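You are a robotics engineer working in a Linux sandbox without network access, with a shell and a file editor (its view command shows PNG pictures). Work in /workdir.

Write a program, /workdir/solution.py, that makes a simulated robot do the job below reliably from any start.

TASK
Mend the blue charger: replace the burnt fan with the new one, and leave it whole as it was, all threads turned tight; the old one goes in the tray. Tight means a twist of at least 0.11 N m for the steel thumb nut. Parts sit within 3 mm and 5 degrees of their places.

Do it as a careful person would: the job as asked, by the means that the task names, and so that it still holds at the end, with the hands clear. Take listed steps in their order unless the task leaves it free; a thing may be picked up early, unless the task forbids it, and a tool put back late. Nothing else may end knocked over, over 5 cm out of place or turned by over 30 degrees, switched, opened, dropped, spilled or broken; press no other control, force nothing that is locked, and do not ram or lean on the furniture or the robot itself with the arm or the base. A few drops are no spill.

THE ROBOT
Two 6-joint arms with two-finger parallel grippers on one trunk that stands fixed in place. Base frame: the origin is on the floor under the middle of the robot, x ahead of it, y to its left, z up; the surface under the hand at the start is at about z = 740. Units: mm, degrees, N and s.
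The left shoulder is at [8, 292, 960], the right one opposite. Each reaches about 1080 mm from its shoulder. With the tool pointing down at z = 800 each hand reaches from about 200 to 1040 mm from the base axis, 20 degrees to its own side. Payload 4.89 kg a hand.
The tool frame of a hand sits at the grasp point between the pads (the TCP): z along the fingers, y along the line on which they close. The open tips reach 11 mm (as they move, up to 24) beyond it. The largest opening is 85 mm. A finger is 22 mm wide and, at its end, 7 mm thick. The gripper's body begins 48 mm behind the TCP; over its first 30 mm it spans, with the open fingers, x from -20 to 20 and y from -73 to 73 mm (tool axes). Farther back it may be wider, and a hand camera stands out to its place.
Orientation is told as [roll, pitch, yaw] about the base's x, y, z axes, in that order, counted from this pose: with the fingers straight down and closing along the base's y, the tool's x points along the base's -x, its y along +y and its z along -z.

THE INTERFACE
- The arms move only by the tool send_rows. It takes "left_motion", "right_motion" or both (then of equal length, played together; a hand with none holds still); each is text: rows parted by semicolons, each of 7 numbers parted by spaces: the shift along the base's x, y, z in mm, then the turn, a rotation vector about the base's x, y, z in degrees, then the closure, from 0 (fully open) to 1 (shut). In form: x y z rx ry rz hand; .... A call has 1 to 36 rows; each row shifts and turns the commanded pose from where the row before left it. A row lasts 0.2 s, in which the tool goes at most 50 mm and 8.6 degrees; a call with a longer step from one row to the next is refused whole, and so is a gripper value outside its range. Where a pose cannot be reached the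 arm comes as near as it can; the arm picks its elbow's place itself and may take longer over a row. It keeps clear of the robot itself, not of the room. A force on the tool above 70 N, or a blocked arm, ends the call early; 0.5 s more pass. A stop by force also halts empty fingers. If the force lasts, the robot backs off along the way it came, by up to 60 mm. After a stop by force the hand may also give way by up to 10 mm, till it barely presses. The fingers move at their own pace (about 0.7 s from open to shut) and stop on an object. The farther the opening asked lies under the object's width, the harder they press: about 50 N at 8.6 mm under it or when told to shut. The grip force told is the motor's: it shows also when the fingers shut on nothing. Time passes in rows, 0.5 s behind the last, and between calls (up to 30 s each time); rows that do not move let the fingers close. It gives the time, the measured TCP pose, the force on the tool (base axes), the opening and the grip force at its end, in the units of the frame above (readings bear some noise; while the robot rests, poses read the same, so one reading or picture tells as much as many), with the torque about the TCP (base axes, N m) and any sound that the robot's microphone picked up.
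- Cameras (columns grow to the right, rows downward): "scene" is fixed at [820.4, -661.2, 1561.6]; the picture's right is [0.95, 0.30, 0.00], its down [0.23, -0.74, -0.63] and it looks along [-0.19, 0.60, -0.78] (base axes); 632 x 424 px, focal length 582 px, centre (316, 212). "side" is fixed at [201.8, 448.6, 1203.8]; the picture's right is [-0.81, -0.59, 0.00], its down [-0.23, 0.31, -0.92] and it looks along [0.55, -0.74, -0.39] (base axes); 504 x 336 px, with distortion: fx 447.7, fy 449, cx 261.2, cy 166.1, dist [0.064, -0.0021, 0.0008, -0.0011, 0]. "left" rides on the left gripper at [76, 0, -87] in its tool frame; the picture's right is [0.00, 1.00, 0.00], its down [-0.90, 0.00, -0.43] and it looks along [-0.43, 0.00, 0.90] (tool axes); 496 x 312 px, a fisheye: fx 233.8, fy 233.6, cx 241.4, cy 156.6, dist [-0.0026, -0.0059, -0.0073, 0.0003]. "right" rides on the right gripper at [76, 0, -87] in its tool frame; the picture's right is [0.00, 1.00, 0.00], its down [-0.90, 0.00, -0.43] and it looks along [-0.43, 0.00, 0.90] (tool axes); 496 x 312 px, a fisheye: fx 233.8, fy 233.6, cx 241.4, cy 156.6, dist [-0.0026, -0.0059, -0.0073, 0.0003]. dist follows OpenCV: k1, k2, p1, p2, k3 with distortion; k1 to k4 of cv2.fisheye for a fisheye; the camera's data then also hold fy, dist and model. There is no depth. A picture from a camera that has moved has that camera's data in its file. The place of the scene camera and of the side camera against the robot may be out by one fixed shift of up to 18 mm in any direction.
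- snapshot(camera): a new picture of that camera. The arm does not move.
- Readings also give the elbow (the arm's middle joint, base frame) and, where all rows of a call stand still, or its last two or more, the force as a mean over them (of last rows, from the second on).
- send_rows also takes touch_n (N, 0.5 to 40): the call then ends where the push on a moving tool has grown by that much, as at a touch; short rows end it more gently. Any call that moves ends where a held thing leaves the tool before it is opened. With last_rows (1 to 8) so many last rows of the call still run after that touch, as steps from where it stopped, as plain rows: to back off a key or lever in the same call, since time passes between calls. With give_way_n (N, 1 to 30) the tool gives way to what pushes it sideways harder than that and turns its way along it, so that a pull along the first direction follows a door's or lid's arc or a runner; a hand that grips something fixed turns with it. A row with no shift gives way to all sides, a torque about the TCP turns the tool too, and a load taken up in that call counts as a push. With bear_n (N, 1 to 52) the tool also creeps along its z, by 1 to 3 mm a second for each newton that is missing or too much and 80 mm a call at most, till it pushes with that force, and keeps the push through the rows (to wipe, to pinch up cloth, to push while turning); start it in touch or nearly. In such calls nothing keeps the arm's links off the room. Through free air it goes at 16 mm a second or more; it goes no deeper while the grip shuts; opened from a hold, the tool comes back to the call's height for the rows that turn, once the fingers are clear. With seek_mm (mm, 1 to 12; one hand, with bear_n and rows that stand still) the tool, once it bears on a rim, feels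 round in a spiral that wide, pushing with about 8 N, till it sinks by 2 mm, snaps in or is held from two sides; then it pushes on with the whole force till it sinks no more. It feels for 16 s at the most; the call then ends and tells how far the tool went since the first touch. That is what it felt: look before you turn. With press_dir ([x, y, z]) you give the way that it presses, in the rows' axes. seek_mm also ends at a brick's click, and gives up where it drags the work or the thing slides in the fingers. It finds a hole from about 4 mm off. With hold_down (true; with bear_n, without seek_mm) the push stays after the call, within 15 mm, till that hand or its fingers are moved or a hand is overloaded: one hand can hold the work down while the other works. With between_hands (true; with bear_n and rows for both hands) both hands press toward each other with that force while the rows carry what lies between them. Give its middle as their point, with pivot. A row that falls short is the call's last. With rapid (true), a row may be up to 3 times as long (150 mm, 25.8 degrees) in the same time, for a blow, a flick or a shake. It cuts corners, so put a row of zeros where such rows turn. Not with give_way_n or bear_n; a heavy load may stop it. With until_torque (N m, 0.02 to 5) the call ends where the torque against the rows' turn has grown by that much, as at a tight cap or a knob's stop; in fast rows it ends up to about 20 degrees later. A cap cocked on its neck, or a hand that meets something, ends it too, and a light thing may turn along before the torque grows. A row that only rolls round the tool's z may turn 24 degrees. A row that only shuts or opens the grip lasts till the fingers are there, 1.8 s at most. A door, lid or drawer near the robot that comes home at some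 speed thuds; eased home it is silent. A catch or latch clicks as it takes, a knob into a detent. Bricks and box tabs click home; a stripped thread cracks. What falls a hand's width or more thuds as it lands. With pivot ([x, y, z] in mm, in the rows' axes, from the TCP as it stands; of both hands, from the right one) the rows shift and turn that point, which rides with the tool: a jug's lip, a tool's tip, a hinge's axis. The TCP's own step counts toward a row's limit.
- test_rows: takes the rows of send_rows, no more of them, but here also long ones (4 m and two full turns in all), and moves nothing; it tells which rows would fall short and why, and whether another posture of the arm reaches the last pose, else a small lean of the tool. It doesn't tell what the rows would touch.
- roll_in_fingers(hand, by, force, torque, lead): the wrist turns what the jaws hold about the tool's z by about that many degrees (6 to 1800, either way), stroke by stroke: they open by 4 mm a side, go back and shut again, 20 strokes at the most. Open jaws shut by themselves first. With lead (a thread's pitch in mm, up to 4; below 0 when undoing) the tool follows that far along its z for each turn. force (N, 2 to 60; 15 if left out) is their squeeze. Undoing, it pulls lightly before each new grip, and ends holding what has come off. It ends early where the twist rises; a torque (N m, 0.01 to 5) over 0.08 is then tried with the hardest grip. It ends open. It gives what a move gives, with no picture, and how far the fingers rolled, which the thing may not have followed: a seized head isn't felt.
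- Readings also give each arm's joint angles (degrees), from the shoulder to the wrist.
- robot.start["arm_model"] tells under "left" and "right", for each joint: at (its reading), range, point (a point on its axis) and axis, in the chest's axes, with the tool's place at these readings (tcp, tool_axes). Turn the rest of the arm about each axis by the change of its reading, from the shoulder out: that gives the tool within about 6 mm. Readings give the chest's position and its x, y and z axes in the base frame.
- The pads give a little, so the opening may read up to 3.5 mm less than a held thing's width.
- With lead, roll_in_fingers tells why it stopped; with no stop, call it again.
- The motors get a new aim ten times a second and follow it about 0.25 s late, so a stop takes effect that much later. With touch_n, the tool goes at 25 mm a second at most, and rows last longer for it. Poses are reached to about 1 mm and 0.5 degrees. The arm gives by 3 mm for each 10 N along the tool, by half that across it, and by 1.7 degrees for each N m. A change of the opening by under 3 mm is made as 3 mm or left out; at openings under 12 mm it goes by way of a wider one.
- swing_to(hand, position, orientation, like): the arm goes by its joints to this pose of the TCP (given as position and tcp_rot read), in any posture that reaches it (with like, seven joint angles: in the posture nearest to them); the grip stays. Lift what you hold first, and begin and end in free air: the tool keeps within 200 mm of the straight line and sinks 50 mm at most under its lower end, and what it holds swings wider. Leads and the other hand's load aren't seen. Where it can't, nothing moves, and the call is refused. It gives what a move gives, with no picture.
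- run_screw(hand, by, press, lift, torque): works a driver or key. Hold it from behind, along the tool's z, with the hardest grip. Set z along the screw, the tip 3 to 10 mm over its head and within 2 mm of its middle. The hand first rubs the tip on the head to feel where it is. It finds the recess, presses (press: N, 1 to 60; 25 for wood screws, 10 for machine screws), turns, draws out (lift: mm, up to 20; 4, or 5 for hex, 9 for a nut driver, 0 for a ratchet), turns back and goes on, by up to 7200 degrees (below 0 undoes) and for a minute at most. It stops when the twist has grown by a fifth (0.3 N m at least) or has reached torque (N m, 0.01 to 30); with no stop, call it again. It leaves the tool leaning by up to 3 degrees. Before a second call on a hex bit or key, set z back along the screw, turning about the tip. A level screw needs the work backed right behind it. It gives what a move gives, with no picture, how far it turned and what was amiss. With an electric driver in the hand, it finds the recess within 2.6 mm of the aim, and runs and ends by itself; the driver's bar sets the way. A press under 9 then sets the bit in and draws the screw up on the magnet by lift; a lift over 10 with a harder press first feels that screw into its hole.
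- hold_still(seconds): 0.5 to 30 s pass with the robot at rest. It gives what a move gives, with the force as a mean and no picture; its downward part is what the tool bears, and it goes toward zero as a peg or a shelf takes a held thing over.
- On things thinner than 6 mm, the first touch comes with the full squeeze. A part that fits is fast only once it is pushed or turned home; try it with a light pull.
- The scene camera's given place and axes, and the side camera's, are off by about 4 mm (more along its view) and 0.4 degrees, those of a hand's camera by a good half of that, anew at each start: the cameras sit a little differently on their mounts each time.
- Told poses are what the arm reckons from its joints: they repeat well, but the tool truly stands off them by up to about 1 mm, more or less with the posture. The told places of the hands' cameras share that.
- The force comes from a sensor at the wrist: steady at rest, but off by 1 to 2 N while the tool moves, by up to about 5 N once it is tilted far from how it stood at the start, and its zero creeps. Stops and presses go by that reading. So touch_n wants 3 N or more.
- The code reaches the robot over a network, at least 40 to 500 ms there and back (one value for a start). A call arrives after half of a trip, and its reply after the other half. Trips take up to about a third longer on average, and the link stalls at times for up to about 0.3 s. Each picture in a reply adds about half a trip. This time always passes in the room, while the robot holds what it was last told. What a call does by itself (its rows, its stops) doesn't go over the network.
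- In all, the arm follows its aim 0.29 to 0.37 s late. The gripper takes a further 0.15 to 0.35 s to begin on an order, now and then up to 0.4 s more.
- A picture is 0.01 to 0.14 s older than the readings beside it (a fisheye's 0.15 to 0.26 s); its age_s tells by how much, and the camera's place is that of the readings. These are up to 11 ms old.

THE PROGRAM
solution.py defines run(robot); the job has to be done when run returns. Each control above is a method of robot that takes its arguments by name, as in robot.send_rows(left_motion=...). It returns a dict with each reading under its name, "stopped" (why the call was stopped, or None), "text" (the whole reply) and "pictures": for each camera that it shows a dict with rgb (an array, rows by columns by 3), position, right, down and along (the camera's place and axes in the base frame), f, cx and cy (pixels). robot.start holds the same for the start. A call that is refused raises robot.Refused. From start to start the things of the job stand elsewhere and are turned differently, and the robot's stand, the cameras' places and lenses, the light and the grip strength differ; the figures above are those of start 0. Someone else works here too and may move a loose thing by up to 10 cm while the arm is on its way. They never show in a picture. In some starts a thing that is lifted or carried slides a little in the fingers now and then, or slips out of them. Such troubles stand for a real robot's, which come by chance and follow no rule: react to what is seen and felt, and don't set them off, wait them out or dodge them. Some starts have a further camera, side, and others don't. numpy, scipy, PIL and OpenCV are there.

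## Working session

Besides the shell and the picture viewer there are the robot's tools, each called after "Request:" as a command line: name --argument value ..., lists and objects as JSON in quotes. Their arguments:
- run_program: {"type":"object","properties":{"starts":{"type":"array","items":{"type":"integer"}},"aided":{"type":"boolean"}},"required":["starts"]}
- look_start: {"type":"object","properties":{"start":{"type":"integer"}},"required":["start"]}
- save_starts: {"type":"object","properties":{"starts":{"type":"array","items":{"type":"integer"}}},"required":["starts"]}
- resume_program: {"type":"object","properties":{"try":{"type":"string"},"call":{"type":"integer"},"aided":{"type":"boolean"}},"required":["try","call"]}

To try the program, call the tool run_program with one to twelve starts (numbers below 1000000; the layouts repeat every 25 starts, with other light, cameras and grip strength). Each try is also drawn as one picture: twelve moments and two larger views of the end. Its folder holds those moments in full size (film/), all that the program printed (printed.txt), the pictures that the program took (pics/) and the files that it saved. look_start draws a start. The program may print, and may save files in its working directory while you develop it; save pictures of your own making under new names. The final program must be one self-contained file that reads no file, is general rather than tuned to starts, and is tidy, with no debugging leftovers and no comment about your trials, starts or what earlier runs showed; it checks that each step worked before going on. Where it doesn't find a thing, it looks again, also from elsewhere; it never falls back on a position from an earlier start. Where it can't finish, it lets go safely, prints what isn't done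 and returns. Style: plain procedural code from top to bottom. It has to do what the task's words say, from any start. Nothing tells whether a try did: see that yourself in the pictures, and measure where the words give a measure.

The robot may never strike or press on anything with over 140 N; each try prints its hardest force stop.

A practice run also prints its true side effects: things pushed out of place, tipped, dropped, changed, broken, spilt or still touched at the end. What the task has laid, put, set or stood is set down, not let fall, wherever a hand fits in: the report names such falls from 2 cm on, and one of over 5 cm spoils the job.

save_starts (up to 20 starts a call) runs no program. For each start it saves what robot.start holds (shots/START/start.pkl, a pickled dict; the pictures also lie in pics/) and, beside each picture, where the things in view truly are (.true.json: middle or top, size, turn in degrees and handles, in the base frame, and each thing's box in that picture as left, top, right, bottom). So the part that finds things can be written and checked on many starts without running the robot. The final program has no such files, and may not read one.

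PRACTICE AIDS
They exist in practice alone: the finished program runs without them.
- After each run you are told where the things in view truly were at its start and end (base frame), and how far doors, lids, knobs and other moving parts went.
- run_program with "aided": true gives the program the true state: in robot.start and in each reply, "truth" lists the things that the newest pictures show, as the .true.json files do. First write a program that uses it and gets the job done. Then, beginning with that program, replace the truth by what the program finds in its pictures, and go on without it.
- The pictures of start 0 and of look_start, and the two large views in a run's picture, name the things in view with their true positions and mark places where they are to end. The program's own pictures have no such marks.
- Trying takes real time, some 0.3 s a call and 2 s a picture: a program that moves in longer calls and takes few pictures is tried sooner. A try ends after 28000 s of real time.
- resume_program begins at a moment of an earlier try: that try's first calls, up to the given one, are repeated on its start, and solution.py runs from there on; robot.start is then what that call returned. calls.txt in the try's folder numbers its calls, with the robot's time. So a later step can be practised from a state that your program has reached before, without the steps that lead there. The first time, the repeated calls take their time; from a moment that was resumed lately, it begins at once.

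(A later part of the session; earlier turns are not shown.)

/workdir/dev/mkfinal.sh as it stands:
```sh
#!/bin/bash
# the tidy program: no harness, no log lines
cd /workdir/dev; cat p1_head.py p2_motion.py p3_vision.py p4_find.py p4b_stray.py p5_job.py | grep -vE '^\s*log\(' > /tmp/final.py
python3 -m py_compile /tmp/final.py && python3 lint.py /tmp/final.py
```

Request:
resume_program --try "050_start436" --call 125 --aided true

```text
start 436: the program ran to its end; ended at 1142 s after 463 calls; force stops 0; side effects: none; picture: runs/051_start436/film.png
truly, at the start (base frame, mm): blue charger middle [849.0, -62.0, 795.0], turned -118.0 degrees; new fan middle [909.0, -224.0, 754.0], turned 82.0 degrees; white dust filter middle [849.0, -62.0, 828.0], turned -118.0 degrees; grey finger guard middle [849.0, -62.0, 837.0], turned -118.0 degrees; steel thumb nut middle [838.0, -28.0, 848.0], turned -118.0 degrees; steel thumb nut middle [859.0, -95.0, 848.0], turned -118.0 degrees; burnt fan middle [846.0, -66.0, 810.0], turned -118.0 degrees; tray top [860.0, 140.0, 746.0], turned -90.0 degrees; brown return box right front ear middle [757.0, 350.0, 741.0], turned to -0.0 degrees (shut 90.0, open 0.0); brown return box inner wall middle [713.0, 450.0, 741.0], turned to 0.0 degrees (shut 90.0, open 0.0); brown return box wall top middle [735.0, 450.0, 741.0], turned to -0.0 degrees (shut 90.0, open 0.0); silver finned converter middle [844.0, 260.0, 752.0], turned 3.0 degrees; brown return box right side middle [826.0, 349.0, 741.0], turned to 0.0 degrees (shut 90.0, open 0.0); brown return box front wall middle [758.0, 450.0, 741.0], turned to -0.0 degrees (shut 90.0, open 0.0); brown return box middle [826.0, 450.0, 741.0], turned -90.0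 degrees; brown return box right back ear middle [893.0, 350.0, 741.0], turned to 0.0 degrees (shut 90.0, open 0.0)
truly, at the end (base frame, mm): blue charger middle [848.0, -63.0, 795.0], turned -119.0 degrees; new fan middle [846.0, -67.0, 810.0], turned -119.0 degrees; white dust filter middle [848.0, -63.0, 828.0], turned -119.0 degrees; grey finger guard middle [848.0, -63.0, 837.0], turned -119.0 degrees; steel thumb nut middle [838.0, -29.0, 848.0], turned -9.0 degrees; steel thumb nut middle [857.0, -97.0, 848.0], turned 20.0 degrees; burnt fan middle [854.0, 135.0, 758.0], turned -90.0 degrees; tray top [859.0, 140.0, 746.0], turned -90.0 degrees; tray middle [859.0, 140.0, 754.0], turned -90.0 degrees; silver finned converter middle [844.0, 260.0, 752.0], turned 3.0 degrees; brown return box right side middle [826.0, 349.0, 741.0], turned to 0.0 degrees (shut 90.0, open 0.0); brown return box right back ear middle [893.0, 350.0, 741.0], turned to 0.0 degrees (shut 90.0, open 0.0); brown return box right front ear middle [757.0, 350.0, 741.0], turned to -0.0 degrees (shut 90.0, open 0.0); brown return box right lid wing middle [959.0, 360.0, 741.0], turned to 0.0 degrees (shut 90.0, open 0.0); fan leaflet middle [1208.0, -37.0, 874.0], turned -91.0 degrees; brown return box inner wall middle [713.0, 450.0, 741.0], turned to 0.0 degrees (shut 90.0, open 0.0)
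truly, parts that move: brown return box right front ear turns from 90 (shut) to 0 (open) degrees: -0 at the start, -0 to -0 on the way, -0 at the end; brown return box inner wall turns from 90 (shut) to 0 (open) degrees: 0 at the start, 0 to 0 on the way, 0 at the end; brown return box wall top turns from 90 (shut) to 0 (open) degrees: -0 at the start, -0 to -0 on the way, -0 at the end; brown return box right side turns from 90 (shut) to 0 (open) degrees: 0 at the start, 0 to 0 on the way, 0 at the end; brown return box front wall turns from 90 (shut) to 0 (open) degrees: -0 at the start, -0 to -0 on the way, -0 at the end; brown return box right back ear turns from 90 (shut) to 0 (open) degrees: 0 at the start, 0 to 0 on the way, 0 at the end; brown return box right lid wing turns from 90 (shut) to 0 (open) degrees: 0 at the start, 0 to 0 on the way, 0 at the end; brown return box back wall turns from 90 (shut) to 0 (open) degrees: 0 at the start, 0 to 0 on the way, 0 at the end
Done
```

Request:
resume_program --try "048_start425" --call 246 --aided true

```text
start 425: the program ran to its end; ended at 1359 s after 372 calls; force stops 0; side effects: none; picture: runs/052_start425/film.png
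truly, at the start (base frame, mm): blue charger middle [622.0, -146.0, 795.0], turned -86.0 degrees; new fan middle [823.0, -61.0, 754.0], turned -100.0 degrees; white dust filter middle [622.0, -146.0, 828.0], turned -86.0 degrees; grey finger guard middle [622.0, -146.0, 837.0], turned -86.0 degrees; steel thumb nut middle [595.0, -122.0, 848.0], turned -86.0 degrees; steel thumb nut middle [648.0, -169.0, 848.0], turned -86.0 degrees; burnt fan middle [622.0, -150.0, 810.0], turned -86.0 degrees; tray top [709.0, 40.0, 746.0], turned -90.0 degrees; brown return box right front ear middle [607.0, 250.0, 741.0], turned to -0.0 degrees (shut 90.0, open 0.0); silver finned converter middle [694.0, 161.0, 752.0], turned 3.0 degrees; brown return box right side middle [676.0, 250.0, 741.0], turned to 0.0 degrees (shut 90.0, open 0.0); brown return box wall top middle [585.0, 350.0, 741.0], turned to -0.0 degrees (shut 90.0, open 0.0); brown return box front wall middle [607.0, 350.0, 741.0], turned to -0.0 degrees (shut 90.0, open 0.0); brown return box inner wall middle [563.0, 350.0, 741.0], turned to 0.0 degrees (shut 90.0, open 0.0); brown return box right back ear middle [743.0, 250.0, 741.0], turned to 0.0 degrees (shut 90.0, open 0.0); brown return box middle [676.0, 350.0, 741.0], turned -90.0 degrees
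truly, at the end (base frame, mm): blue charger middle [621.0, -146.0, 795.0], turned -86.0 degrees; new fan middle [621.0, -151.0, 810.0], turned -86.0 degrees; white dust filter middle [621.0, -145.0, 828.0], turned -86.0 degrees; grey finger guard middle [621.0, -145.0, 837.0], turned -86.0 degrees; steel thumb nut middle [594.0, -123.0, 848.0], turned 148.0 degrees; steel thumb nut middle [647.0, -169.0, 848.0], turned 161.0 degrees; burnt fan middle [710.0, 39.0, 758.0], turned -90.0 degrees; tray top [709.0, 40.0, 746.0], turned -90.0 degrees; tray middle [709.0, 40.0, 754.0], turned -90.0 degrees; silver finned converter middle [694.0, 161.0, 752.0], turned 3.0 degrees; brown return box right side middle [676.0, 250.0, 741.0], turned to 0.0 degrees (shut 90.0, open 0.0); brown return box right back ear middle [743.0, 250.0, 741.0], turned to 0.0 degrees (shut 90.0, open 0.0); fan leaflet middle [1015.0, -146.0, 874.0], turned -93.0 degrees; brown return box left front ear middle [606.0, 451.0, 741.0], turned to -0.0 degrees (shut 90.0, open 0.0); brown return box inner wall middle [563.0, 350.0, 741.0], turned to 0.0 degrees (shut 90.0, open 0.0); brown return box right front ear middle [607.0, 250.0, 741.0], turned to -0.0 degrees (shut 90.0, open 0.0)
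truly, parts that move: brown return box right front ear turns from 90 (shut) to 0 (open) degrees: -0 at the start, -0 to -0 on the way, -0 at the end; brown return box right side turns from 90 (shut) to 0 (open) degrees: 0 at the start, 0 to 0 on the way, 0 at the end; brown return box wall top turns from 90 (shut) to 0 (open) degrees: -0 at the start, -0 to -0 on the way, -0 at the end; brown return box front wall turns from 90 (shut) to 0 (open) degrees: -0 at the start, -0 to -0 on the way, -0 at the end; brown return box inner wall turns from 90 (shut) to 0 (open) degrees: 0 at the start, 0 to 0 on the way, 0 at the end; brown return box right back ear turns from 90 (shut) to 0 (open) degrees: 0 at the start, 0 to 0 on the way, 0 at the end; brown return box left front ear turns from 90 (shut) to 0 (open) degrees: -0 at the start, -0 to -0 on the way, -0 at the end; brown return box left side turns from 90 (shut) to 0 (open) degrees: 0 at the start, 0 to 0 on the way, 0 at the end
Done
```

```bash
cd /workdir/runs; grep -E "tray|old fan|fetch|down |park|located" 051_start436/log.txt | cut -c1-150; grep -E "fetch|down |park|located|speck|nut fit" 052_start425/log.txt | cut -c1-150; for d in 04[57]_* 050_*; do grep -hE "measure tray|down old fan|measure old fan" $d/log.txt | grep -B1 -A2 "down old fan" | sed -E 's/.*\((.*) \|.*/\1/' | tr '\n' '|'; echo; done
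```

```text
 353s c41 p17 located nut 2 (840.0 -122.5 812.0 | 180.0) 180.00
 353s c41 p17 fetch nut 2 (840.0 -131.3 824.5 | 90.0) 30.00 (1.4 0.0 -15.2 | 90.0) (90, 60.0) -44.46 7.22
 384s c54 p17 park nut 2 (710.0 -220.0 742.0 | 5.8) 60.00 90.37
 401s c58 p17 down nut 2 True (710.5 -220.5 754.5 | 5.8) 746.66
 461s c101 p34 located
 514s c139 p50 located nut 2 (817.2 -214.7 749.9 | 42.0) 90.00
 514s c139 p50 fetch nut 2 (806.1 -202.4 770.1 | -48.0) 20.00 (8.7 0.0 -24.6 | 90.0) (0, 62.0) 2.99 2.95
 541s c152 p50 park nut 2 (810.0 -210.0 742.0 | 5.8) 62.00 14.19
 551s c155 p50 down nut 2 True (810.3 -210.0 743.5 | 5.7) 742.97
 612s c198 p67 located nut 2 (810.0 -210.5 742.0 | 0.0) 0.00
 634s c211 p69 park cover (720.0 80.0 742.0 | -102.1) 0.00 26.24
 650s c217 p71 down cover True (719.6 79.7 742.3 | -102.2) 742.10
 654s c219 p71 NEXT old fan None set()
 656s c221 p72 stack old fan (848.9 -60.9 798.0 | -118.0) 0.97
 680s c235 p73 NEXT old fan old fan set()
 683s c237 p74 measure tray (859.1 140.1 742.0 | 90.0) 0.94 1.00
 686s c239 p75 grip old fan (0.8 -0.2 -21.4 | 0.0) 0.00 1.00 0.99
 696s c243 p76 grip old fan (0.6 -0.2 -21.5 | 0.1) 0.00 1.00 0.99
 696s c243 p76 down old fan True (858.9 145.1 756.2 | -89.3) 745.94
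 702s c247 p77 measure tray (859.2 140.1 742.0 | 89.9) 0.95 1.00
 705s c249 p78 measure old fan (854.2 139.8 746.0 | -89.8) 0.90 0.97
1136s c458 p100 measure tray (859.3 140.5 742.0 | 89.9) 0.95 1.00
1138s c460 p101 measure old fan (853.9 140.0 746.0 | -90.0) 0.92 0.97
 603s c22 p9 speck [ 667.5 -157.5  798. ] 0.59
 638s c41 p17 nut fit (658.2 -159.9 801.3 | 24.0) 56.00 0.73
 638s c41 p17 located nut 1 (658.2 -159.9 801.3 | 24.0) 56.00
 638s c41 p17 fetch nut 1 (669.7 -146.9 827.0 | -174.8) 24.57 (11.8 0.0 -28.7 | -138.1) (0, 50.0) 3.82 2.86
 674s c55 p17 park nut 1 (740.0 -90.0 742.0 | 135.7) 50.00 7.45
 694s c59 p17 down nut 1 True (740.0 -89.5 742.1 | 136.2) 742.13
 733s c83 p26 speck [740.  -87.5 742. ] 0.74
 766s c102 p34 nut fit (730.6 -90.8 749.9 | 24.0) 90.00 0.92
 766s c102 p34 located nut 1 (730.6 -90.8 749.9 | 114.0) 90.00
 766s c102 p34 fetch nut 1 (739.0 -87.1 768.5 | 24.0) 20.00 (-2.3 0.0 -20.6 | 90.0) (90, 20.0) -32.13 28.80
 797s c115 p34 park nut 1 (780.0 -120.0 742.0 | -7.2) 20.00 27.19
 809s c119 p34 down nut 1 True (780.4 -120.6 750.0 | -7.4) 742.12
 848s c143 p43 speck [ 780. -130.  742.] 0.75
 881s c162 p51 nut fit (780.0 -122.2 749.9 | -102.0) 90.00 0.92
 881s c162 p51 located nut 1 (780.0 -122.2 749.9 | -12.0) 90.00
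 881s c162 p51 fetch nut 1 (776.4 -138.9 768.5 | 78.0) 20.00 (9.8 0.0 -23.3 | -90.0) (0, 62.0) 6.78 22.89
 912s c174 p51 park nut 1 (710.0 -280.0 742.0 | -179.4) 62.00 41.67
 926s c178 p51 down nut 1 True (709.6 -280.0 743.1 | -179.5) 742.60
 967s c202 p60 speck [ 710. -280.  742.] 0.77
 999s c221 p68 nut fit (709.0 -280.5 742.0 | 0.0) 0.00 1.00
 999s c221 p68 located nut 1 (709.0 -280.5 742.0 | 180.0) 0.00
708.8 90.2 742.0|708.5 94.3 747.0|708.9 90.3 742.0|708.8 94.9 746.0|
709.8 40.1 742.0|709.6 45.2 746.7|709.8 40.4 742.0|710.0 44.9 746.0|
810.0 140.7 742.0|809.6 144.9 749.9|809.4 140.7 742.0|809.7 144.7 746.0|
709.4 140.3 742.0|709.6 144.3 746.0|709.2 139.9 742.0|709.9 144.6 746.0|
690.7 -123.1 742.0|695.2 -120.2 746.9|690.6 -123.2 742.0|695.7 -120.0 746.0|
809.6 -9.5 742.0|809.4 -4.3 746.3|809.4 -9.2 742.0|809.3 -4.3 746.0|
708.8 140.7 742.0|709.0 145.3 745.8|708.4 140.9 742.0|709.3 145.4 746.0|
709.4 140.1 742.0|709.8 144.9 746.2|709.2 140.2 742.0|709.9 145.0 746.0|
708.9 89.7 742.0|708.2 94.9 746.2|708.7 90.0 742.0|708.0 95.2 746.0|
630.0 98.3 742.0|631.2 103.1 746.2|630.1 98.3 742.0|631.3 103.2 746.0|
709.9 40.1 742.0|710.5 44.9 746.7|709.8 40.3 742.0|711.4 45.5 746.0|
875.1 -173.9 742.0|878.9 -175.5 746.2|875.0 -173.7 742.0|878.9 -175.4 746.0|
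710.1 39.8 742.0|710.1 43.8 746.2|709.9 40.1 742.0|710.5 43.8 746.0|
660.0 89.5 742.0|659.7 94.2 746.0|660.3 89.6 742.0|659.9 94.6 746.0|
709.3 190.8 742.0|709.3 195.4 746.5|709.2 190.9 742.0|709.2 195.0 746.0|
810.4 139.6 742.0|810.4 144.5 749.8|810.4 139.8 742.0|810.1 144.4 746.0|
758.8 -10.6 742.0|759.2 -5.5 746.1|759.3 -10.6 742.0|759.1 -5.5 746.0|
810.1 189.7 742.0|810.5 194.4 755.4|810.0 189.9 742.0|808.9 191.5 746.0|
810.1 90.0 742.0|809.1 94.2 746.2|809.8 90.1 742.0|809.5 94.2 746.0|
659.7 91.3 742.0|659.0 96.1 746.4|659.8 91.6 742.0|659.3 96.4 746.0|
709.1 139.4 742.0|709.3 143.4 745.6|709.2 139.8 742.0|709.4 143.2 746.0|
619.6 41.9 742.0|615.7 43.2 745.5|619.4 42.1 742.0|616.0 43.4 746.0|
709.5 139.8 742.0|709.8 143.5 746.5|709.9 139.5 742.0|709.7 143.9 746.0|
859.1 140.6 742.0|858.6 144.2 756.2|859.2 140.0 742.0|858.5 146.0 746.0|
708.5 40.9 742.0|708.5 45.9 746.9|708.6 40.8 742.0|708.0 45.4 746.0|
659.0 89.8 742.0|658.5 95.5 746.4|659.0 90.1 742.0|658.5 95.7 746.0|
709.5 190.1 742.0|709.6 194.8 746.2|709.5 190.4 742.0|709.3 195.0 746.0|
809.2 140.5 742.0|809.3 144.9 749.5|809.2 140.3 742.0|807.8 144.7 746.0|
759.6 -10.7 742.0|760.3 -15.2 746.0|759.6 -11.0 742.0|760.1 -15.3 746.0|
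```

```bash
cd /workdir/dev; ./mkfinal.sh; cp /tmp/final.py /workdir/solution.py; cp /tmp/final.py bak/final_053.py; diff bak/final_049.py /workdir/solution.py; grep -nE "pickle|open\(|truth|log\(" /workdir/solution.py | grep -v "np.log\|math.log"
```

```text
unused top: []
1757 lines; longest 120 over 120: []
blank runs [] one blank before section 0
37c37
< SOCKET = (37.0, 0.0, 0.0)
---
> SOCKET = ((30, -10, 0), (44, 10, 12))
731,734c731,736
<     """The least distance from the fingers, the hand, its camera and the wrist to the board and the things."""
<     side, tip = opening / 2, tip_reach(opening)
<     outline = [(11, side, -tip), (11, side + 8, -tip), (12, side + 12, 5), (15, side + 27, 30),
<                (20, 73, 48), (20, 35, 48)]
---
>     """The least distance from the fingers, the hand, its camera and the wrist to the board and the things.
> 
>     One thing is spared, and with it the charger's case if it lies on that."""
>     side, tip, things = opening / 2, tip_reach(opening), state['things']
>     finger = np.vstack([np.linspace((11, 8, -tip), (12, 12, 5), 5), np.linspace((13, 17, 13), (15, 27, 30), 3)])
>     outline = [(x, side + part * y, z) for x, y, z in finger for part in (0, 0.5, 1)] + [(20, 73, 48), (20, 35, 48)]
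742c744,745
<     boxes = [(pose, *box) for name, pose in state['things'].items() if name != spared
---
>     under = 'charger' if spared in things and things[spared][0][2] > DECK_Z - 2 else None
>     boxes = [(pose, *box) for name, pose in things.items() if name not in (spared, under)
744,746c747,749
<     if 'charger' in state['things'] and spared != 'charger':
<         charger = state['things']['charger']
<         boxes += stack_boxes(charger) + [(charger, np.r_[stud, 0] - 5, np.r_[stud, 48] + 5) for stud in STUDS.values()]
---
>     if 'charger' in things and spared != 'charger':
>         fixtures = [SOCKET] + [(np.r_[stud, 0] - 5, np.r_[stud, 48] + 5) for stud in STUDS.values()]
>         boxes += stack_boxes(things['charger']) + [(things['charger'], *box) for box in fixtures]
765d767
< SHIFTS = np.arange(-9, 9.1, 1.5)
773c775,776
<     ranges = [SHIFTS, SHIFTS, 0, 0, 0, twists]
---
>     shifts = np.arange(-21, 21.1, 1.5) if name == 'tray' else np.arange(-9, 9.1, 1.5)
>     ranges, near = [shifts, shifts, 0, 0, 0, twists], np.arange(-3, 3.1, 1.5)
779c782
<         if best_match([view], LABEL, pose, [SHIFTS[4:-4], SHIFTS[4:-4], 0, 0, 0, 0], boxes)[1] < 0.55:
---
>         if best_match([view], LABEL, pose, [near, near, 0, 0, 0, 0], boxes)[1] < 0.55:
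1145c1148
<     last_seen, passed = state['things'][lost[0]][0], [place(charger, SOCKET)]
---
>     last_seen, passed = state['things'][lost[0]][0], [place(charger, SOCKET).mean(0)]
1470c1473,1474
<     worth = (1.5 * np.minimum(depth_in(free), 42 + breadth(name) / 2) + 0.3 * np.minimum(depth_in(state['area']), 130)
---
>     worth = (1.5 * np.minimum(depth_in(free), 42 + breadth(name) / 2)
>              + (1.0 if name in STUDS else 0.3) * np.minimum(depth_in(state['area']), 140)
1648c1652
<     if not state['held']:
---
>     if not state['held'] and not state['opening']:
```

Request:
run_program --starts '[713,714,715,716,717,718,719,720,721,722,723,724]'

```text
start 713: the program ran to its end; ended at 944 s after 429 calls; force stops 0; side effects: none; picture: runs/053_start713/film.png
truly, at the start (base frame, mm): blue charger middle [681.0, -78.0, 795.0], turned -119.0 degrees; new fan middle [771.0, -275.0, 754.0], turned -112.0 degrees; white dust filter middle [681.0, -78.0, 828.0], turned -119.0 degrees; grey finger guard middle [681.0, -78.0, 837.0], turned -119.0 degrees; steel thumb nut middle [672.0, -44.0, 848.0], turned -119.0 degrees; steel thumb nut middle [691.0, -112.0, 848.0], turned -119.0 degrees; burnt fan middle [679.0, -82.0, 810.0], turned -119.0 degrees; tray top [709.0, 90.0, 746.0], turned -90.0 degrees; silver finned converter middle [694.0, 211.0, 752.0], turned 3.0 degrees; tray middle [709.0, 90.0, 754.0], turned -90.0 degrees; brown return box right side middle [676.0, 300.0, 741.0], turned to 0.0 degrees (shut 90.0, open 0.0); brown return box right front ear middle [606.0, 300.0, 741.0], turned to -0.0 degrees (shut 90.0, open 0.0); brown return box right back ear middle [743.0, 300.0, 741.0], turned to 0.0 degrees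 (shut 90.0, open 0.0); brown return box right lid wing middle [809.0, 310.0, 741.0], turned to 0.0 degrees (shut 90.0, open 0.0); brown return box middle [676.0, 400.0, 741.0], turned -90.0 degrees; brown return box front wall middle [607.0, 400.0, 741.0], turned to -0.0 degrees (shut 90.0, open 0.0)
truly, at the end (base frame, mm): blue charger middle [681.0, -78.0, 795.0], turned -119.0 degrees; new fan middle [678.0, -83.0, 810.0], turned -119.0 degrees; white dust filter middle [681.0, -78.0, 828.0], turned -119.0 degrees; grey finger guard middle [681.0, -78.0, 837.0], turned -119.0 degrees; steel thumb nut middle [671.0, -44.0, 848.0], turned -128.0 degrees; steel thumb nut middle [691.0, -112.0, 848.0], turned 77.0 degrees; burnt fan middle [709.0, 90.0, 758.0], turned -90.0 degrees; tray top [709.0, 90.0, 746.0], turned -90.0 degrees; tray middle [709.0, 90.0, 754.0], turned -90.0 degrees; silver finned converter middle [694.0, 211.0, 752.0], turned 3.0 degrees; fan leaflet middle [990.0, -68.0, 874.0], turned -108.0 degrees; brown return box right side middle [676.0, 300.0, 741.0], turned to 0.0 degrees (shut 90.0, open 0.0); brown return box inner wall middle [563.0, 400.0, 741.0], turned to 0.0 degrees (shut 90.0, open 0.0); brown return box right back ear middle [743.0, 300.0, 741.0], turned to 0.0 degrees (shut 90.0, open 0.0); brown return box wall top middle [585.0, 400.0, 741.0], turned to -0.0 degrees (shut 90.0, open 0.0); brown return box left front ear middle [606.0, 501.0, 741.0], turned to -0.0 degrees (shut 90.0, open 0.0)
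truly, parts that move: brown return box right side turns from 90 (shut) to 0 (open) degrees: 0 at the start, 0 to 0 on the way, 0 at the end; brown return box right front ear turns from 90 (shut) to 0 (open) degrees: -0 at the start, -0 to -0 on the way, -0 at the end; brown return box right back ear turns from 90 (shut) to 0 (open) degrees: 0 at the start, 0 to 0 on the way, 0 at the end; brown return box right lid wing turns from 90 (shut) to 0 (open) degrees: 0 at the start, 0 to 0 on the way, 0 at the end; brown return box front wall turns from 90 (shut) to 0 (open) degrees: -0 at the start, -0 to -0 on the way, -0 at the end; brown return box inner wall turns from 90 (shut) to 0 (open) degrees: 0 at the start, 0 to 0 on the way, 0 at the end; brown return box wall top turns from 90 (shut) to 0 (open) degrees: -0 at the start, -0 to -0 on the way, -0 at the end; brown return box left front ear turns from 90 (shut) to 0 (open) degrees: -0 at the start, -0 to -0 on the way, -0 at the end
Mishap: the nut 1 has moved.
Done: the new fan is in, both nuts are tight and the burnt fan is in the tray.

start 714: the program ran to its end; ended at 797 s after 426 calls; force stops 0; side effects: none; picture: runs/053_start714/film.png
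truly, at the start (base frame, mm): blue charger middle [680.0, -178.0, 795.0], turned -108.0 degrees; new fan middle [664.0, -337.0, 754.0], turned -68.0 degrees; white dust filter middle [680.0, -178.0, 828.0], turned -108.0 degrees; grey finger guard middle [680.0, -178.0, 837.0], turned -108.0 degrees; steel thumb nut middle [663.0, -147.0, 848.0], turned -108.0 degrees; steel thumb nut middle [696.0, -209.0, 848.0], turned -108.0 degrees; burnt fan middle [678.0, -182.0, 810.0], turned -108.0 degrees; tray top [709.0, 40.0, 746.0], turned -90.0 degrees; brown return box right front ear middle [607.0, 250.0, 741.0], turned to -0.0 degrees (shut 90.0, open 0.0); silver finned converter middle [694.0, 161.0, 752.0], turned 3.0 degrees; brown return box right side middle [676.0, 250.0, 741.0], turned to 0.0 degrees (shut 90.0, open 0.0); tray middle [709.0, 40.0, 754.0], turned -90.0 degrees; brown return box inner wall middle [563.0, 350.0, 741.0], turned to 0.0 degrees (shut 90.0, open 0.0); brown return box wall top middle [585.0, 350.0, 741.0], turned to -0.0 degrees (shut 90.0, open 0.0); brown return box front wall middle [607.0, 350.0, 741.0], turned to -0.0 degrees (shut 90.0, open 0.0); brown return box right back ear middle [743.0, 250.0, 741.0], turned to 0.0 degrees (shut 90.0, open 0.0)
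truly, at the end (base frame, mm): blue charger middle [680.0, -178.0, 795.0], turned -108.0 degrees; new fan middle [679.0, -182.0, 810.0], turned -108.0 degrees; white dust filter middle [680.0, -178.0, 828.0], turned -108.0 degrees; grey finger guard middle [680.0, -178.0, 837.0], turned -108.0 degrees; steel thumb nut middle [663.0, -147.0, 848.0], turned 172.0 degrees; steel thumb nut middle [696.0, -209.0, 848.0], turned 139.0 degrees; burnt fan middle [709.0, 41.0, 758.0], turned -90.0 degrees; tray top [709.0, 40.0, 746.0], turned -90.0 degrees; tray middle [709.0, 40.0, 754.0], turned -90.0 degrees; silver finned converter middle [694.0, 161.0, 752.0], turned 3.0 degrees; fan leaflet middle [949.0, -121.0, 874.0], turned -98.0 degrees; brown return box right side middle [676.0, 250.0, 741.0], turned to 0.0 degrees (shut 90.0, open 0.0); brown return box right back ear middle [743.0, 250.0, 741.0], turned to 0.0 degrees (shut 90.0, open 0.0); brown return box left front ear middle [606.0, 451.0, 741.0], turned to -0.0 degrees (shut 90.0, open 0.0); brown return box right front ear middle [607.0, 250.0, 741.0], turned to -0.0 degrees (shut 90.0, open 0.0); brown return box inner wall middle [563.0, 350.0, 741.0], turned to 0.0 degrees (shut 90.0, open 0.0)
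truly, parts that move: brown return box right front ear turns from 90 (shut) to 0 (open) degrees: -0 at the start, -0 to -0 on the way, -0 at the end; brown return box right side turns from 90 (shut) to 0 (open) degrees: 0 at the start, 0 to 0 on the way, 0 at the end; brown return box inner wall turns from 90 (shut) to 0 (open) degrees: 0 at the start, 0 to 0 on the way, 0 at the end; brown return box wall top turns from 90 (shut) to 0 (open) degrees: -0 at the start, -0 to -0 on the way, -0 at the end; brown return box front wall turns from 90 (shut) to 0 (open) degrees: -0 at the start, -0 to -0 on the way, -0 at the end; brown return box right back ear turns from 90 (shut) to 0 (open) degrees: 0 at the start, 0 to 0 on the way, 0 at the end; brown return box left front ear turns from 90 (shut) to 0 (open) degrees: -0 at the start, -0 to -0 on the way, -0 at the end; brown return box left side turns from 90 (shut) to 0 (open) degrees: 0 at the start, 0 to 0 on the way, 0 at the end
Mishap: the new fan slipped out of the fingers.
Done: the new fan is in, both nuts are tight and the burnt fan is in the tray.

start 715: the program ran to its end; ended at 816 s after 383 calls; force stops 0; side effects: none; picture: runs/053_start715/film.png
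truly, at the start (base frame, mm): blue charger middle [883.0, -64.0, 795.0], turned -123.0 degrees; new fan middle [728.0, -75.0, 754.0], turned -150.0 degrees; white dust filter middle [883.0, -64.0, 828.0], turned -123.0 degrees; grey finger guard middle [883.0, -64.0, 837.0], turned -123.0 degrees; steel thumb nut middle [876.0, -29.0, 848.0], turned -123.0 degrees; steel thumb nut middle [891.0, -98.0, 848.0], turned -123.0 degrees; burnt fan middle [881.0, -68.0, 810.0], turned -123.0 degrees; tray top [810.0, 140.0, 746.0], turned -90.0 degrees; brown return box right front ear middle [707.0, 350.0, 741.0], turned to -0.0 degrees (shut 90.0, open 0.0); silver finned converter middle [794.0, 260.0, 752.0], turned 3.0 degrees; tray middle [810.0, 140.0, 754.0], turned -90.0 degrees; brown return box right side middle [776.0, 349.0, 741.0], turned to 0.0 degrees (shut 90.0, open 0.0); brown return box inner wall middle [663.0, 450.0, 741.0], turned to 0.0 degrees (shut 90.0, open 0.0); brown return box wall top middle [685.0, 450.0, 741.0], turned to -0.0 degrees (shut 90.0, open 0.0); brown return box front wall middle [708.0, 450.0, 741.0], turned to -0.0 degrees (shut 90.0, open 0.0); brown return box right back ear middle [843.0, 350.0, 741.0], turned to 0.0 degrees (shut 90.0, open 0.0)
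truly, at the end (base frame, mm): blue charger middle [883.0, -64.0, 795.0], turned -123.0 degrees; new fan middle [880.0, -68.0, 810.0], turned -123.0 degrees; white dust filter middle [882.0, -64.0, 828.0], turned -123.0 degrees; grey finger guard middle [882.0, -64.0, 837.0], turned -123.0 degrees; steel thumb nut middle [876.0, -29.0, 848.0], turned -4.0 degrees; steel thumb nut middle [890.0, -99.0, 848.0], turned -20.0 degrees; burnt fan middle [808.0, 139.0, 758.0], turned -91.0 degrees; tray top [809.0, 140.0, 746.0], turned -90.0 degrees; tray middle [809.0, 140.0, 754.0], turned -90.0 degrees; silver finned converter middle [794.0, 260.0, 752.0], turned 3.0 degrees; brown return box right side middle [776.0, 349.0, 741.0], turned to 0.0 degrees (shut 90.0, open 0.0); brown return box right back ear middle [843.0, 350.0, 741.0], turned to 0.0 degrees (shut 90.0, open 0.0); brown return box right front ear middle [707.0, 350.0, 741.0], turned to -0.0 degrees (shut 90.0, open 0.0); brown return box right lid wing middle [909.0, 360.0, 741.0], turned to 0.0 degrees (shut 90.0, open 0.0); fan leaflet middle [1143.0, -13.0, 874.0], turned -82.0 degrees; brown return box inner wall middle [663.0, 450.0, 741.0], turned to 0.0 degrees (shut 90.0, open 0.0)
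truly, parts that move: brown return box right front ear turns from 90 (shut) to 0 (open) degrees: -0 at the start, -0 to -0 on the way, -0 at the end; brown return box right side turns from 90 (shut) to 0 (open) degrees: 0 at the start, 0 to 0 on the way, 0 at the end; brown return box inner wall turns from 90 (shut) to 0 (open) degrees: 0 at the start, 0 to 0 on the way, 0 at the end; brown return box wall top turns from 90 (shut) to 0 (open) degrees: -0 at the start, -0 to -0 on the way, -0 at the end; brown return box front wall turns from 90 (shut) to 0 (open) degrees: -0 at the start, -0 to -0 on the way, -0 at the end; brown return box right back ear turns from 90 (shut) to 0 (open) degrees: 0 at the start, 0 to 0 on the way, 0 at the end; brown return box left front ear turns from 90 (shut) to 0 (open) degrees: -0 at the start, -0 to -0 on the way, -0 at the end; brown return box right lid wing turns from 90 (shut) to 0 (open) degrees: 0 at the start, 0 to 0 on the way, 0 at the end
Done: the new fan is in, both nuts are tight and the burnt fan is in the tray.

start 716: the program ran to its end; ended at 703 s after 387 calls; force stops 0; side effects: none; picture: runs/053_start716/film.png
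truly, at the start (base frame, mm): blue charger middle [625.0, -71.0, 795.0], turned -89.0 degrees; new fan middle [868.0, -68.0, 754.0], turned -153.0 degrees; white dust filter middle [625.0, -71.0, 828.0], turned -89.0 degrees; grey finger guard middle [625.0, -71.0, 837.0], turned -89.0 degrees; steel thumb nut middle [600.0, -46.0, 848.0], turned -89.0 degrees; steel thumb nut middle [651.0, -95.0, 848.0], turned -89.0 degrees; burnt fan middle [625.0, -75.0, 810.0], turned -89.0 degrees; tray top [710.0, 140.0, 746.0], turned -90.0 degrees; silver finned converter middle [694.0, 260.0, 752.0], turned 3.0 degrees; brown return box right front ear middle [607.0, 350.0, 741.0], turned to -0.0 degrees (shut 90.0, open 0.0); tray middle [710.0, 140.0, 754.0], turned -90.0 degrees; brown return box right side middle [676.0, 349.0, 741.0], turned to 0.0 degrees (shut 90.0, open 0.0); brown return box inner wall middle [563.0, 450.0, 741.0], turned to 0.0 degrees (shut 90.0, open 0.0); brown return box wall top middle [585.0, 450.0, 741.0], turned to -0.0 degrees (shut 90.0, open 0.0); brown return box front wall middle [608.0, 450.0, 741.0], turned to -0.0 degrees (shut 90.0, open 0.0); brown return box right back ear middle [743.0, 350.0, 741.0], turned to 0.0 degrees (shut 90.0, open 0.0)
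truly, at the end (base frame, mm): blue charger middle [625.0, -70.0, 795.0], turned -90.0 degrees; new fan middle [626.0, -74.0, 810.0], turned -90.0 degrees; white dust filter middle [626.0, -70.0, 828.0], turned -90.0 degrees; grey finger guard middle [626.0, -70.0, 837.0], turned -90.0 degrees; steel thumb nut middle [600.0, -45.0, 848.0], turned 0.0 degrees; steel thumb nut middle [651.0, -95.0, 848.0], turned 19.0 degrees; burnt fan middle [710.0, 141.0, 758.0], turned -90.0 degrees; tray top [709.0, 140.0, 746.0], turned -90.0 degrees; tray middle [709.0, 140.0, 754.0], turned -90.0 degrees; silver finned converter middle [694.0, 260.0, 752.0], turned 3.0 degrees; brown return box inner wall middle [563.0, 450.0, 741.0], turned to 0.0 degrees (shut 90.0, open 0.0); brown return box right side middle [676.0, 349.0, 741.0], turned to 0.0 degrees (shut 90.0, open 0.0); brown return box right back ear middle [743.0, 350.0, 741.0], turned to 0.0 degrees (shut 90.0, open 0.0); brown return box wall top middle [585.0, 450.0, 741.0], turned to -0.0 degrees (shut 90.0, open 0.0); brown return box front wall middle [608.0, 450.0, 741.0], turned to -0.0 degrees (shut 90.0, open 0.0); brown return box right front ear middle [607.0, 350.0, 741.0], turned to -0.0 degrees (shut 90.0, open 0.0)
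truly, parts that move: brown return box right front ear turns from 90 (shut) to 0 (open) degrees: -0 at the start, -0 to -0 on the way, -0 at the end; brown return box right side turns from 90 (shut) to 0 (open) degrees: 0 at the start, 0 to 0 on the way, 0 at the end; brown return box inner wall turns from 90 (shut) to 0 (open) degrees: 0 at the start, 0 to 0 on the way, 0 at the end; brown return box wall top turns from 90 (shut) to 0 (open) degrees: -0 at the start, -0 to -0 on the way, -0 at the end; brown return box front wall turns from 90 (shut) to 0 (open) degrees: -0 at the start, -0 to -0 on the way, -0 at the end; brown return box right back ear turns from 90 (shut) to 0 (open) degrees: 0 at the start, 0 to 0 on the way, 0 at the end; brown return box left front ear turns from 90 (shut) to 0 (open) degrees: -0 at the start, -0 to -0 on the way, -0 at the end; brown return box left side turns from 90 (shut) to 0 (open) degrees: 0 at the start, 0 to 0 on the way, 0 at the end
Done: the new fan is in, both nuts are tight and the burnt fan is in the tray.

start 717: the program ran to its end; ended at 746 s after 390 calls; force stops 0; side effects: none; picture: runs/053_start717/film.png
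truly, at the start (base frame, mm): blue charger middle [878.0, -198.0, 795.0], turned -76.0 degrees; new fan middle [612.0, -269.0, 754.0], turned -110.0 degrees; white dust filter middle [878.0, -198.0, 828.0], turned -76.0 degrees; grey finger guard middle [878.0, -198.0, 837.0], turned -76.0 degrees; steel thumb nut middle [848.0, -180.0, 848.0], turned -76.0 degrees; steel thumb nut middle [909.0, -216.0, 848.0], turned -76.0 degrees; burnt fan middle [879.0, -203.0, 810.0], turned -76.0 degrees; tray top [691.0, -123.0, 746.0], turned 29.0 degrees; silver finned converter middle [744.0, 161.0, 752.0], turned 3.0 degrees; brown return box right front ear middle [657.0, 250.0, 741.0], turned to -0.0 degrees (shut 90.0, open 0.0); brown return box right side middle [726.0, 250.0, 741.0], turned to 0.0 degrees (shut 90.0, open 0.0); tray middle [691.0, -123.0, 754.0], turned 29.0 degrees
truly, at the end (base frame, mm): blue charger middle [878.0, -198.0, 795.0], turned -75.0 degrees; new fan middle [879.0, -203.0, 810.0], turned -75.0 degrees; white dust filter middle [878.0, -197.0, 828.0], turned -75.0 degrees; grey finger guard middle [878.0, -197.0, 837.0], turned -75.0 degrees; steel thumb nut middle [847.0, -180.0, 848.0], turned 16.0 degrees; steel thumb nut middle [908.0, -216.0, 848.0], turned -168.0 degrees; burnt fan middle [692.0, -122.0, 758.0], turned -151.0 degrees; tray top [691.0, -123.0, 746.0], turned 29.0 degrees; tray middle [691.0, -123.0, 754.0], turned 29.0 degrees; brown return box left front ear middle [656.0, 451.0, 741.0], turned to -0.0 degrees (shut 90.0, open 0.0); brown return box inner wall middle [613.0, 350.0, 741.0], turned to 0.0 degrees (shut 90.0, open 0.0); brown return box wall top middle [635.0, 350.0, 741.0], turned to -0.0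 degrees (shut 90.0, open 0.0); fan leaflet middle [1092.0, -113.0, 874.0], turned -97.0 degrees; silver finned converter middle [744.0, 161.0, 752.0], turned 3.0 degrees; brown return box front wall middle [657.0, 350.0, 741.0], turned to -0.0 degrees (shut 90.0, open 0.0); brown return box left side middle [726.0, 451.0, 741.0], turned to 0.0 degrees (shut 90.0, open 0.0)
truly, parts that move: brown return box right front ear turns from 90 (shut) to 0 (open) degrees: -0 at the start, -0 to -0 on the way, -0 at the end; brown return box right side turns from 90 (shut) to 0 (open) degrees: 0 at the start, 0 to 0 on the way, 0 at the end; brown return box left front ear turns from 90 (shut) to 0 (open) degrees: -0 at the start, -0 to -0 on the way, -0 at the end; brown return box inner wall turns from 90 (shut) to 0 (open) degrees: 0 at the start, 0 to 0 on the way, 0 at the end; brown return box wall top turns from 90 (shut) to 0 (open) degrees: -0 at the start, -0 to -0 on the way, -0 at the end; brown return box front wall turns from 90 (shut) to 0 (open) degrees: -0 at the start, -0 to -0 on the way, -0 at the end; brown return box left side turns from 90 (shut) to 0 (open) degrees: 0 at the start, 0 to 0 on the way, 0 at the end; brown return box right back ear turns from 90 (shut) to 0 (open) degrees: 0 at the start, 0 to 0 on the way, 0 at the end
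Done: the new fan is in, both nuts are tight and the burnt fan is in the tray.

start 718: the program ran to its end; ended at 779 s after 374 calls; force stops 0; side effects: none; picture: runs/053_start718/film.png
truly, at the start (base frame, mm): blue charger middle [779.0, -194.0, 795.0], turned -62.0 degrees; new fan middle [834.0, -375.0, 754.0], turned -148.0 degrees; white dust filter middle [779.0, -194.0, 828.0], turned -62.0 degrees; grey finger guard middle [779.0, -194.0, 837.0], turned -62.0 degrees; steel thumb nut middle [745.0, -183.0, 848.0], turned -62.0 degrees; steel thumb nut middle [813.0, -204.0, 848.0], turned -62.0 degrees; burnt fan middle [781.0, -198.0, 810.0], turned -62.0 degrees; tray top [810.0, -10.0, 746.0], turned -90.0 degrees; brown return box right front ear middle [707.0, 200.0, 741.0], turned to -0.0 degrees (shut 90.0, open 0.0); silver finned converter middle [794.0, 111.0, 752.0], turned 3.0 degrees; tray middle [810.0, -10.0, 754.0], turned -90.0 degrees; brown return box right side middle [776.0, 200.0, 741.0], turned to 0.0 degrees (shut 90.0, open 0.0); brown return box inner wall middle [663.0, 300.0, 741.0], turned to 0.0 degrees (shut 90.0, open 0.0); brown return box wall top middle [685.0, 300.0, 741.0], turned to -0.0 degrees (shut 90.0, open 0.0)
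truly, at the end (base frame, mm): blue charger middle [778.0, -194.0, 795.0], turned -62.0 degrees; new fan middle [781.0, -197.0, 810.0], turned -62.0 degrees; white dust filter middle [778.0, -193.0, 828.0], turned -62.0 degrees; grey finger guard middle [778.0, -193.0, 837.0], turned -62.0 degrees; steel thumb nut middle [745.0, -183.0, 848.0], turned 75.0 degrees; steel thumb nut middle [812.0, -204.0, 848.0], turned -138.0 degrees; burnt fan middle [809.0, -10.0, 758.0], turned -90.0 degrees; tray top [810.0, -10.0, 746.0], turned -90.0 degrees; tray middle [810.0, -10.0, 754.0], turned -90.0 degrees; silver finned converter middle [794.0, 111.0, 752.0], turned 3.0 degrees; fan leaflet middle [1048.0, -169.0, 874.0], turned -101.0 degrees; brown return box right side middle [776.0, 200.0, 741.0], turned to 0.0 degrees (shut 90.0, open 0.0); brown return box right back ear middle [843.0, 200.0, 741.0], turned to 0.0 degrees (shut 90.0, open 0.0); brown return box right front ear middle [707.0, 200.0, 741.0], turned to -0.0 degrees (shut 90.0, open 0.0); brown return box right lid wing middle [909.0, 210.0, 741.0], turned to 0.0 degrees (shut 90.0, open 0.0); brown return box left front ear middle [706.0, 401.0, 741.0], turned to -0.0 degrees (shut 90.0, open 0.0)
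truly, parts that move: brown return box right front ear turns from 90 (shut) to 0 (open) degrees: -0 at the start, -0 to -0 on the way, -0 at the end; brown return box right side turns from 90 (shut) to 0 (open) degrees: 0 at the start, 0 to 0 on the way, 0 at the end; brown return box inner wall turns from 90 (shut) to 0 (open) degrees: 0 at the start, 0 to 0 on the way, 0 at the end; brown return box wall top turns from 90 (shut) to 0 (open) degrees: -0 at the start, -0 to -0 on the way, -0 at the end; brown return box left front ear turns from 90 (shut) to 0 (open) degrees: -0 at the start, -0 to -0 on the way, -0 at the end; brown return box right back ear turns from 90 (shut) to 0 (open) degrees: 0 at the start, 0 to 0 on the way, 0 at the end; brown return box right lid wing turns from 90 (shut) to 0 (open) degrees: 0 at the start, 0 to 0 on the way, 0 at the end; brown return box front wall turns from 90 (shut) to 0 (open) degrees: -0 at the start, -0 to -0 on the way, -0 at the end
Done: the new fan is in, both nuts are tight and the burnt fan is in the tray.

start 719: the program ran to its end; ended at 903 s after 492 calls; force stops 0; side effects: none; picture: runs/053_start719/film.png
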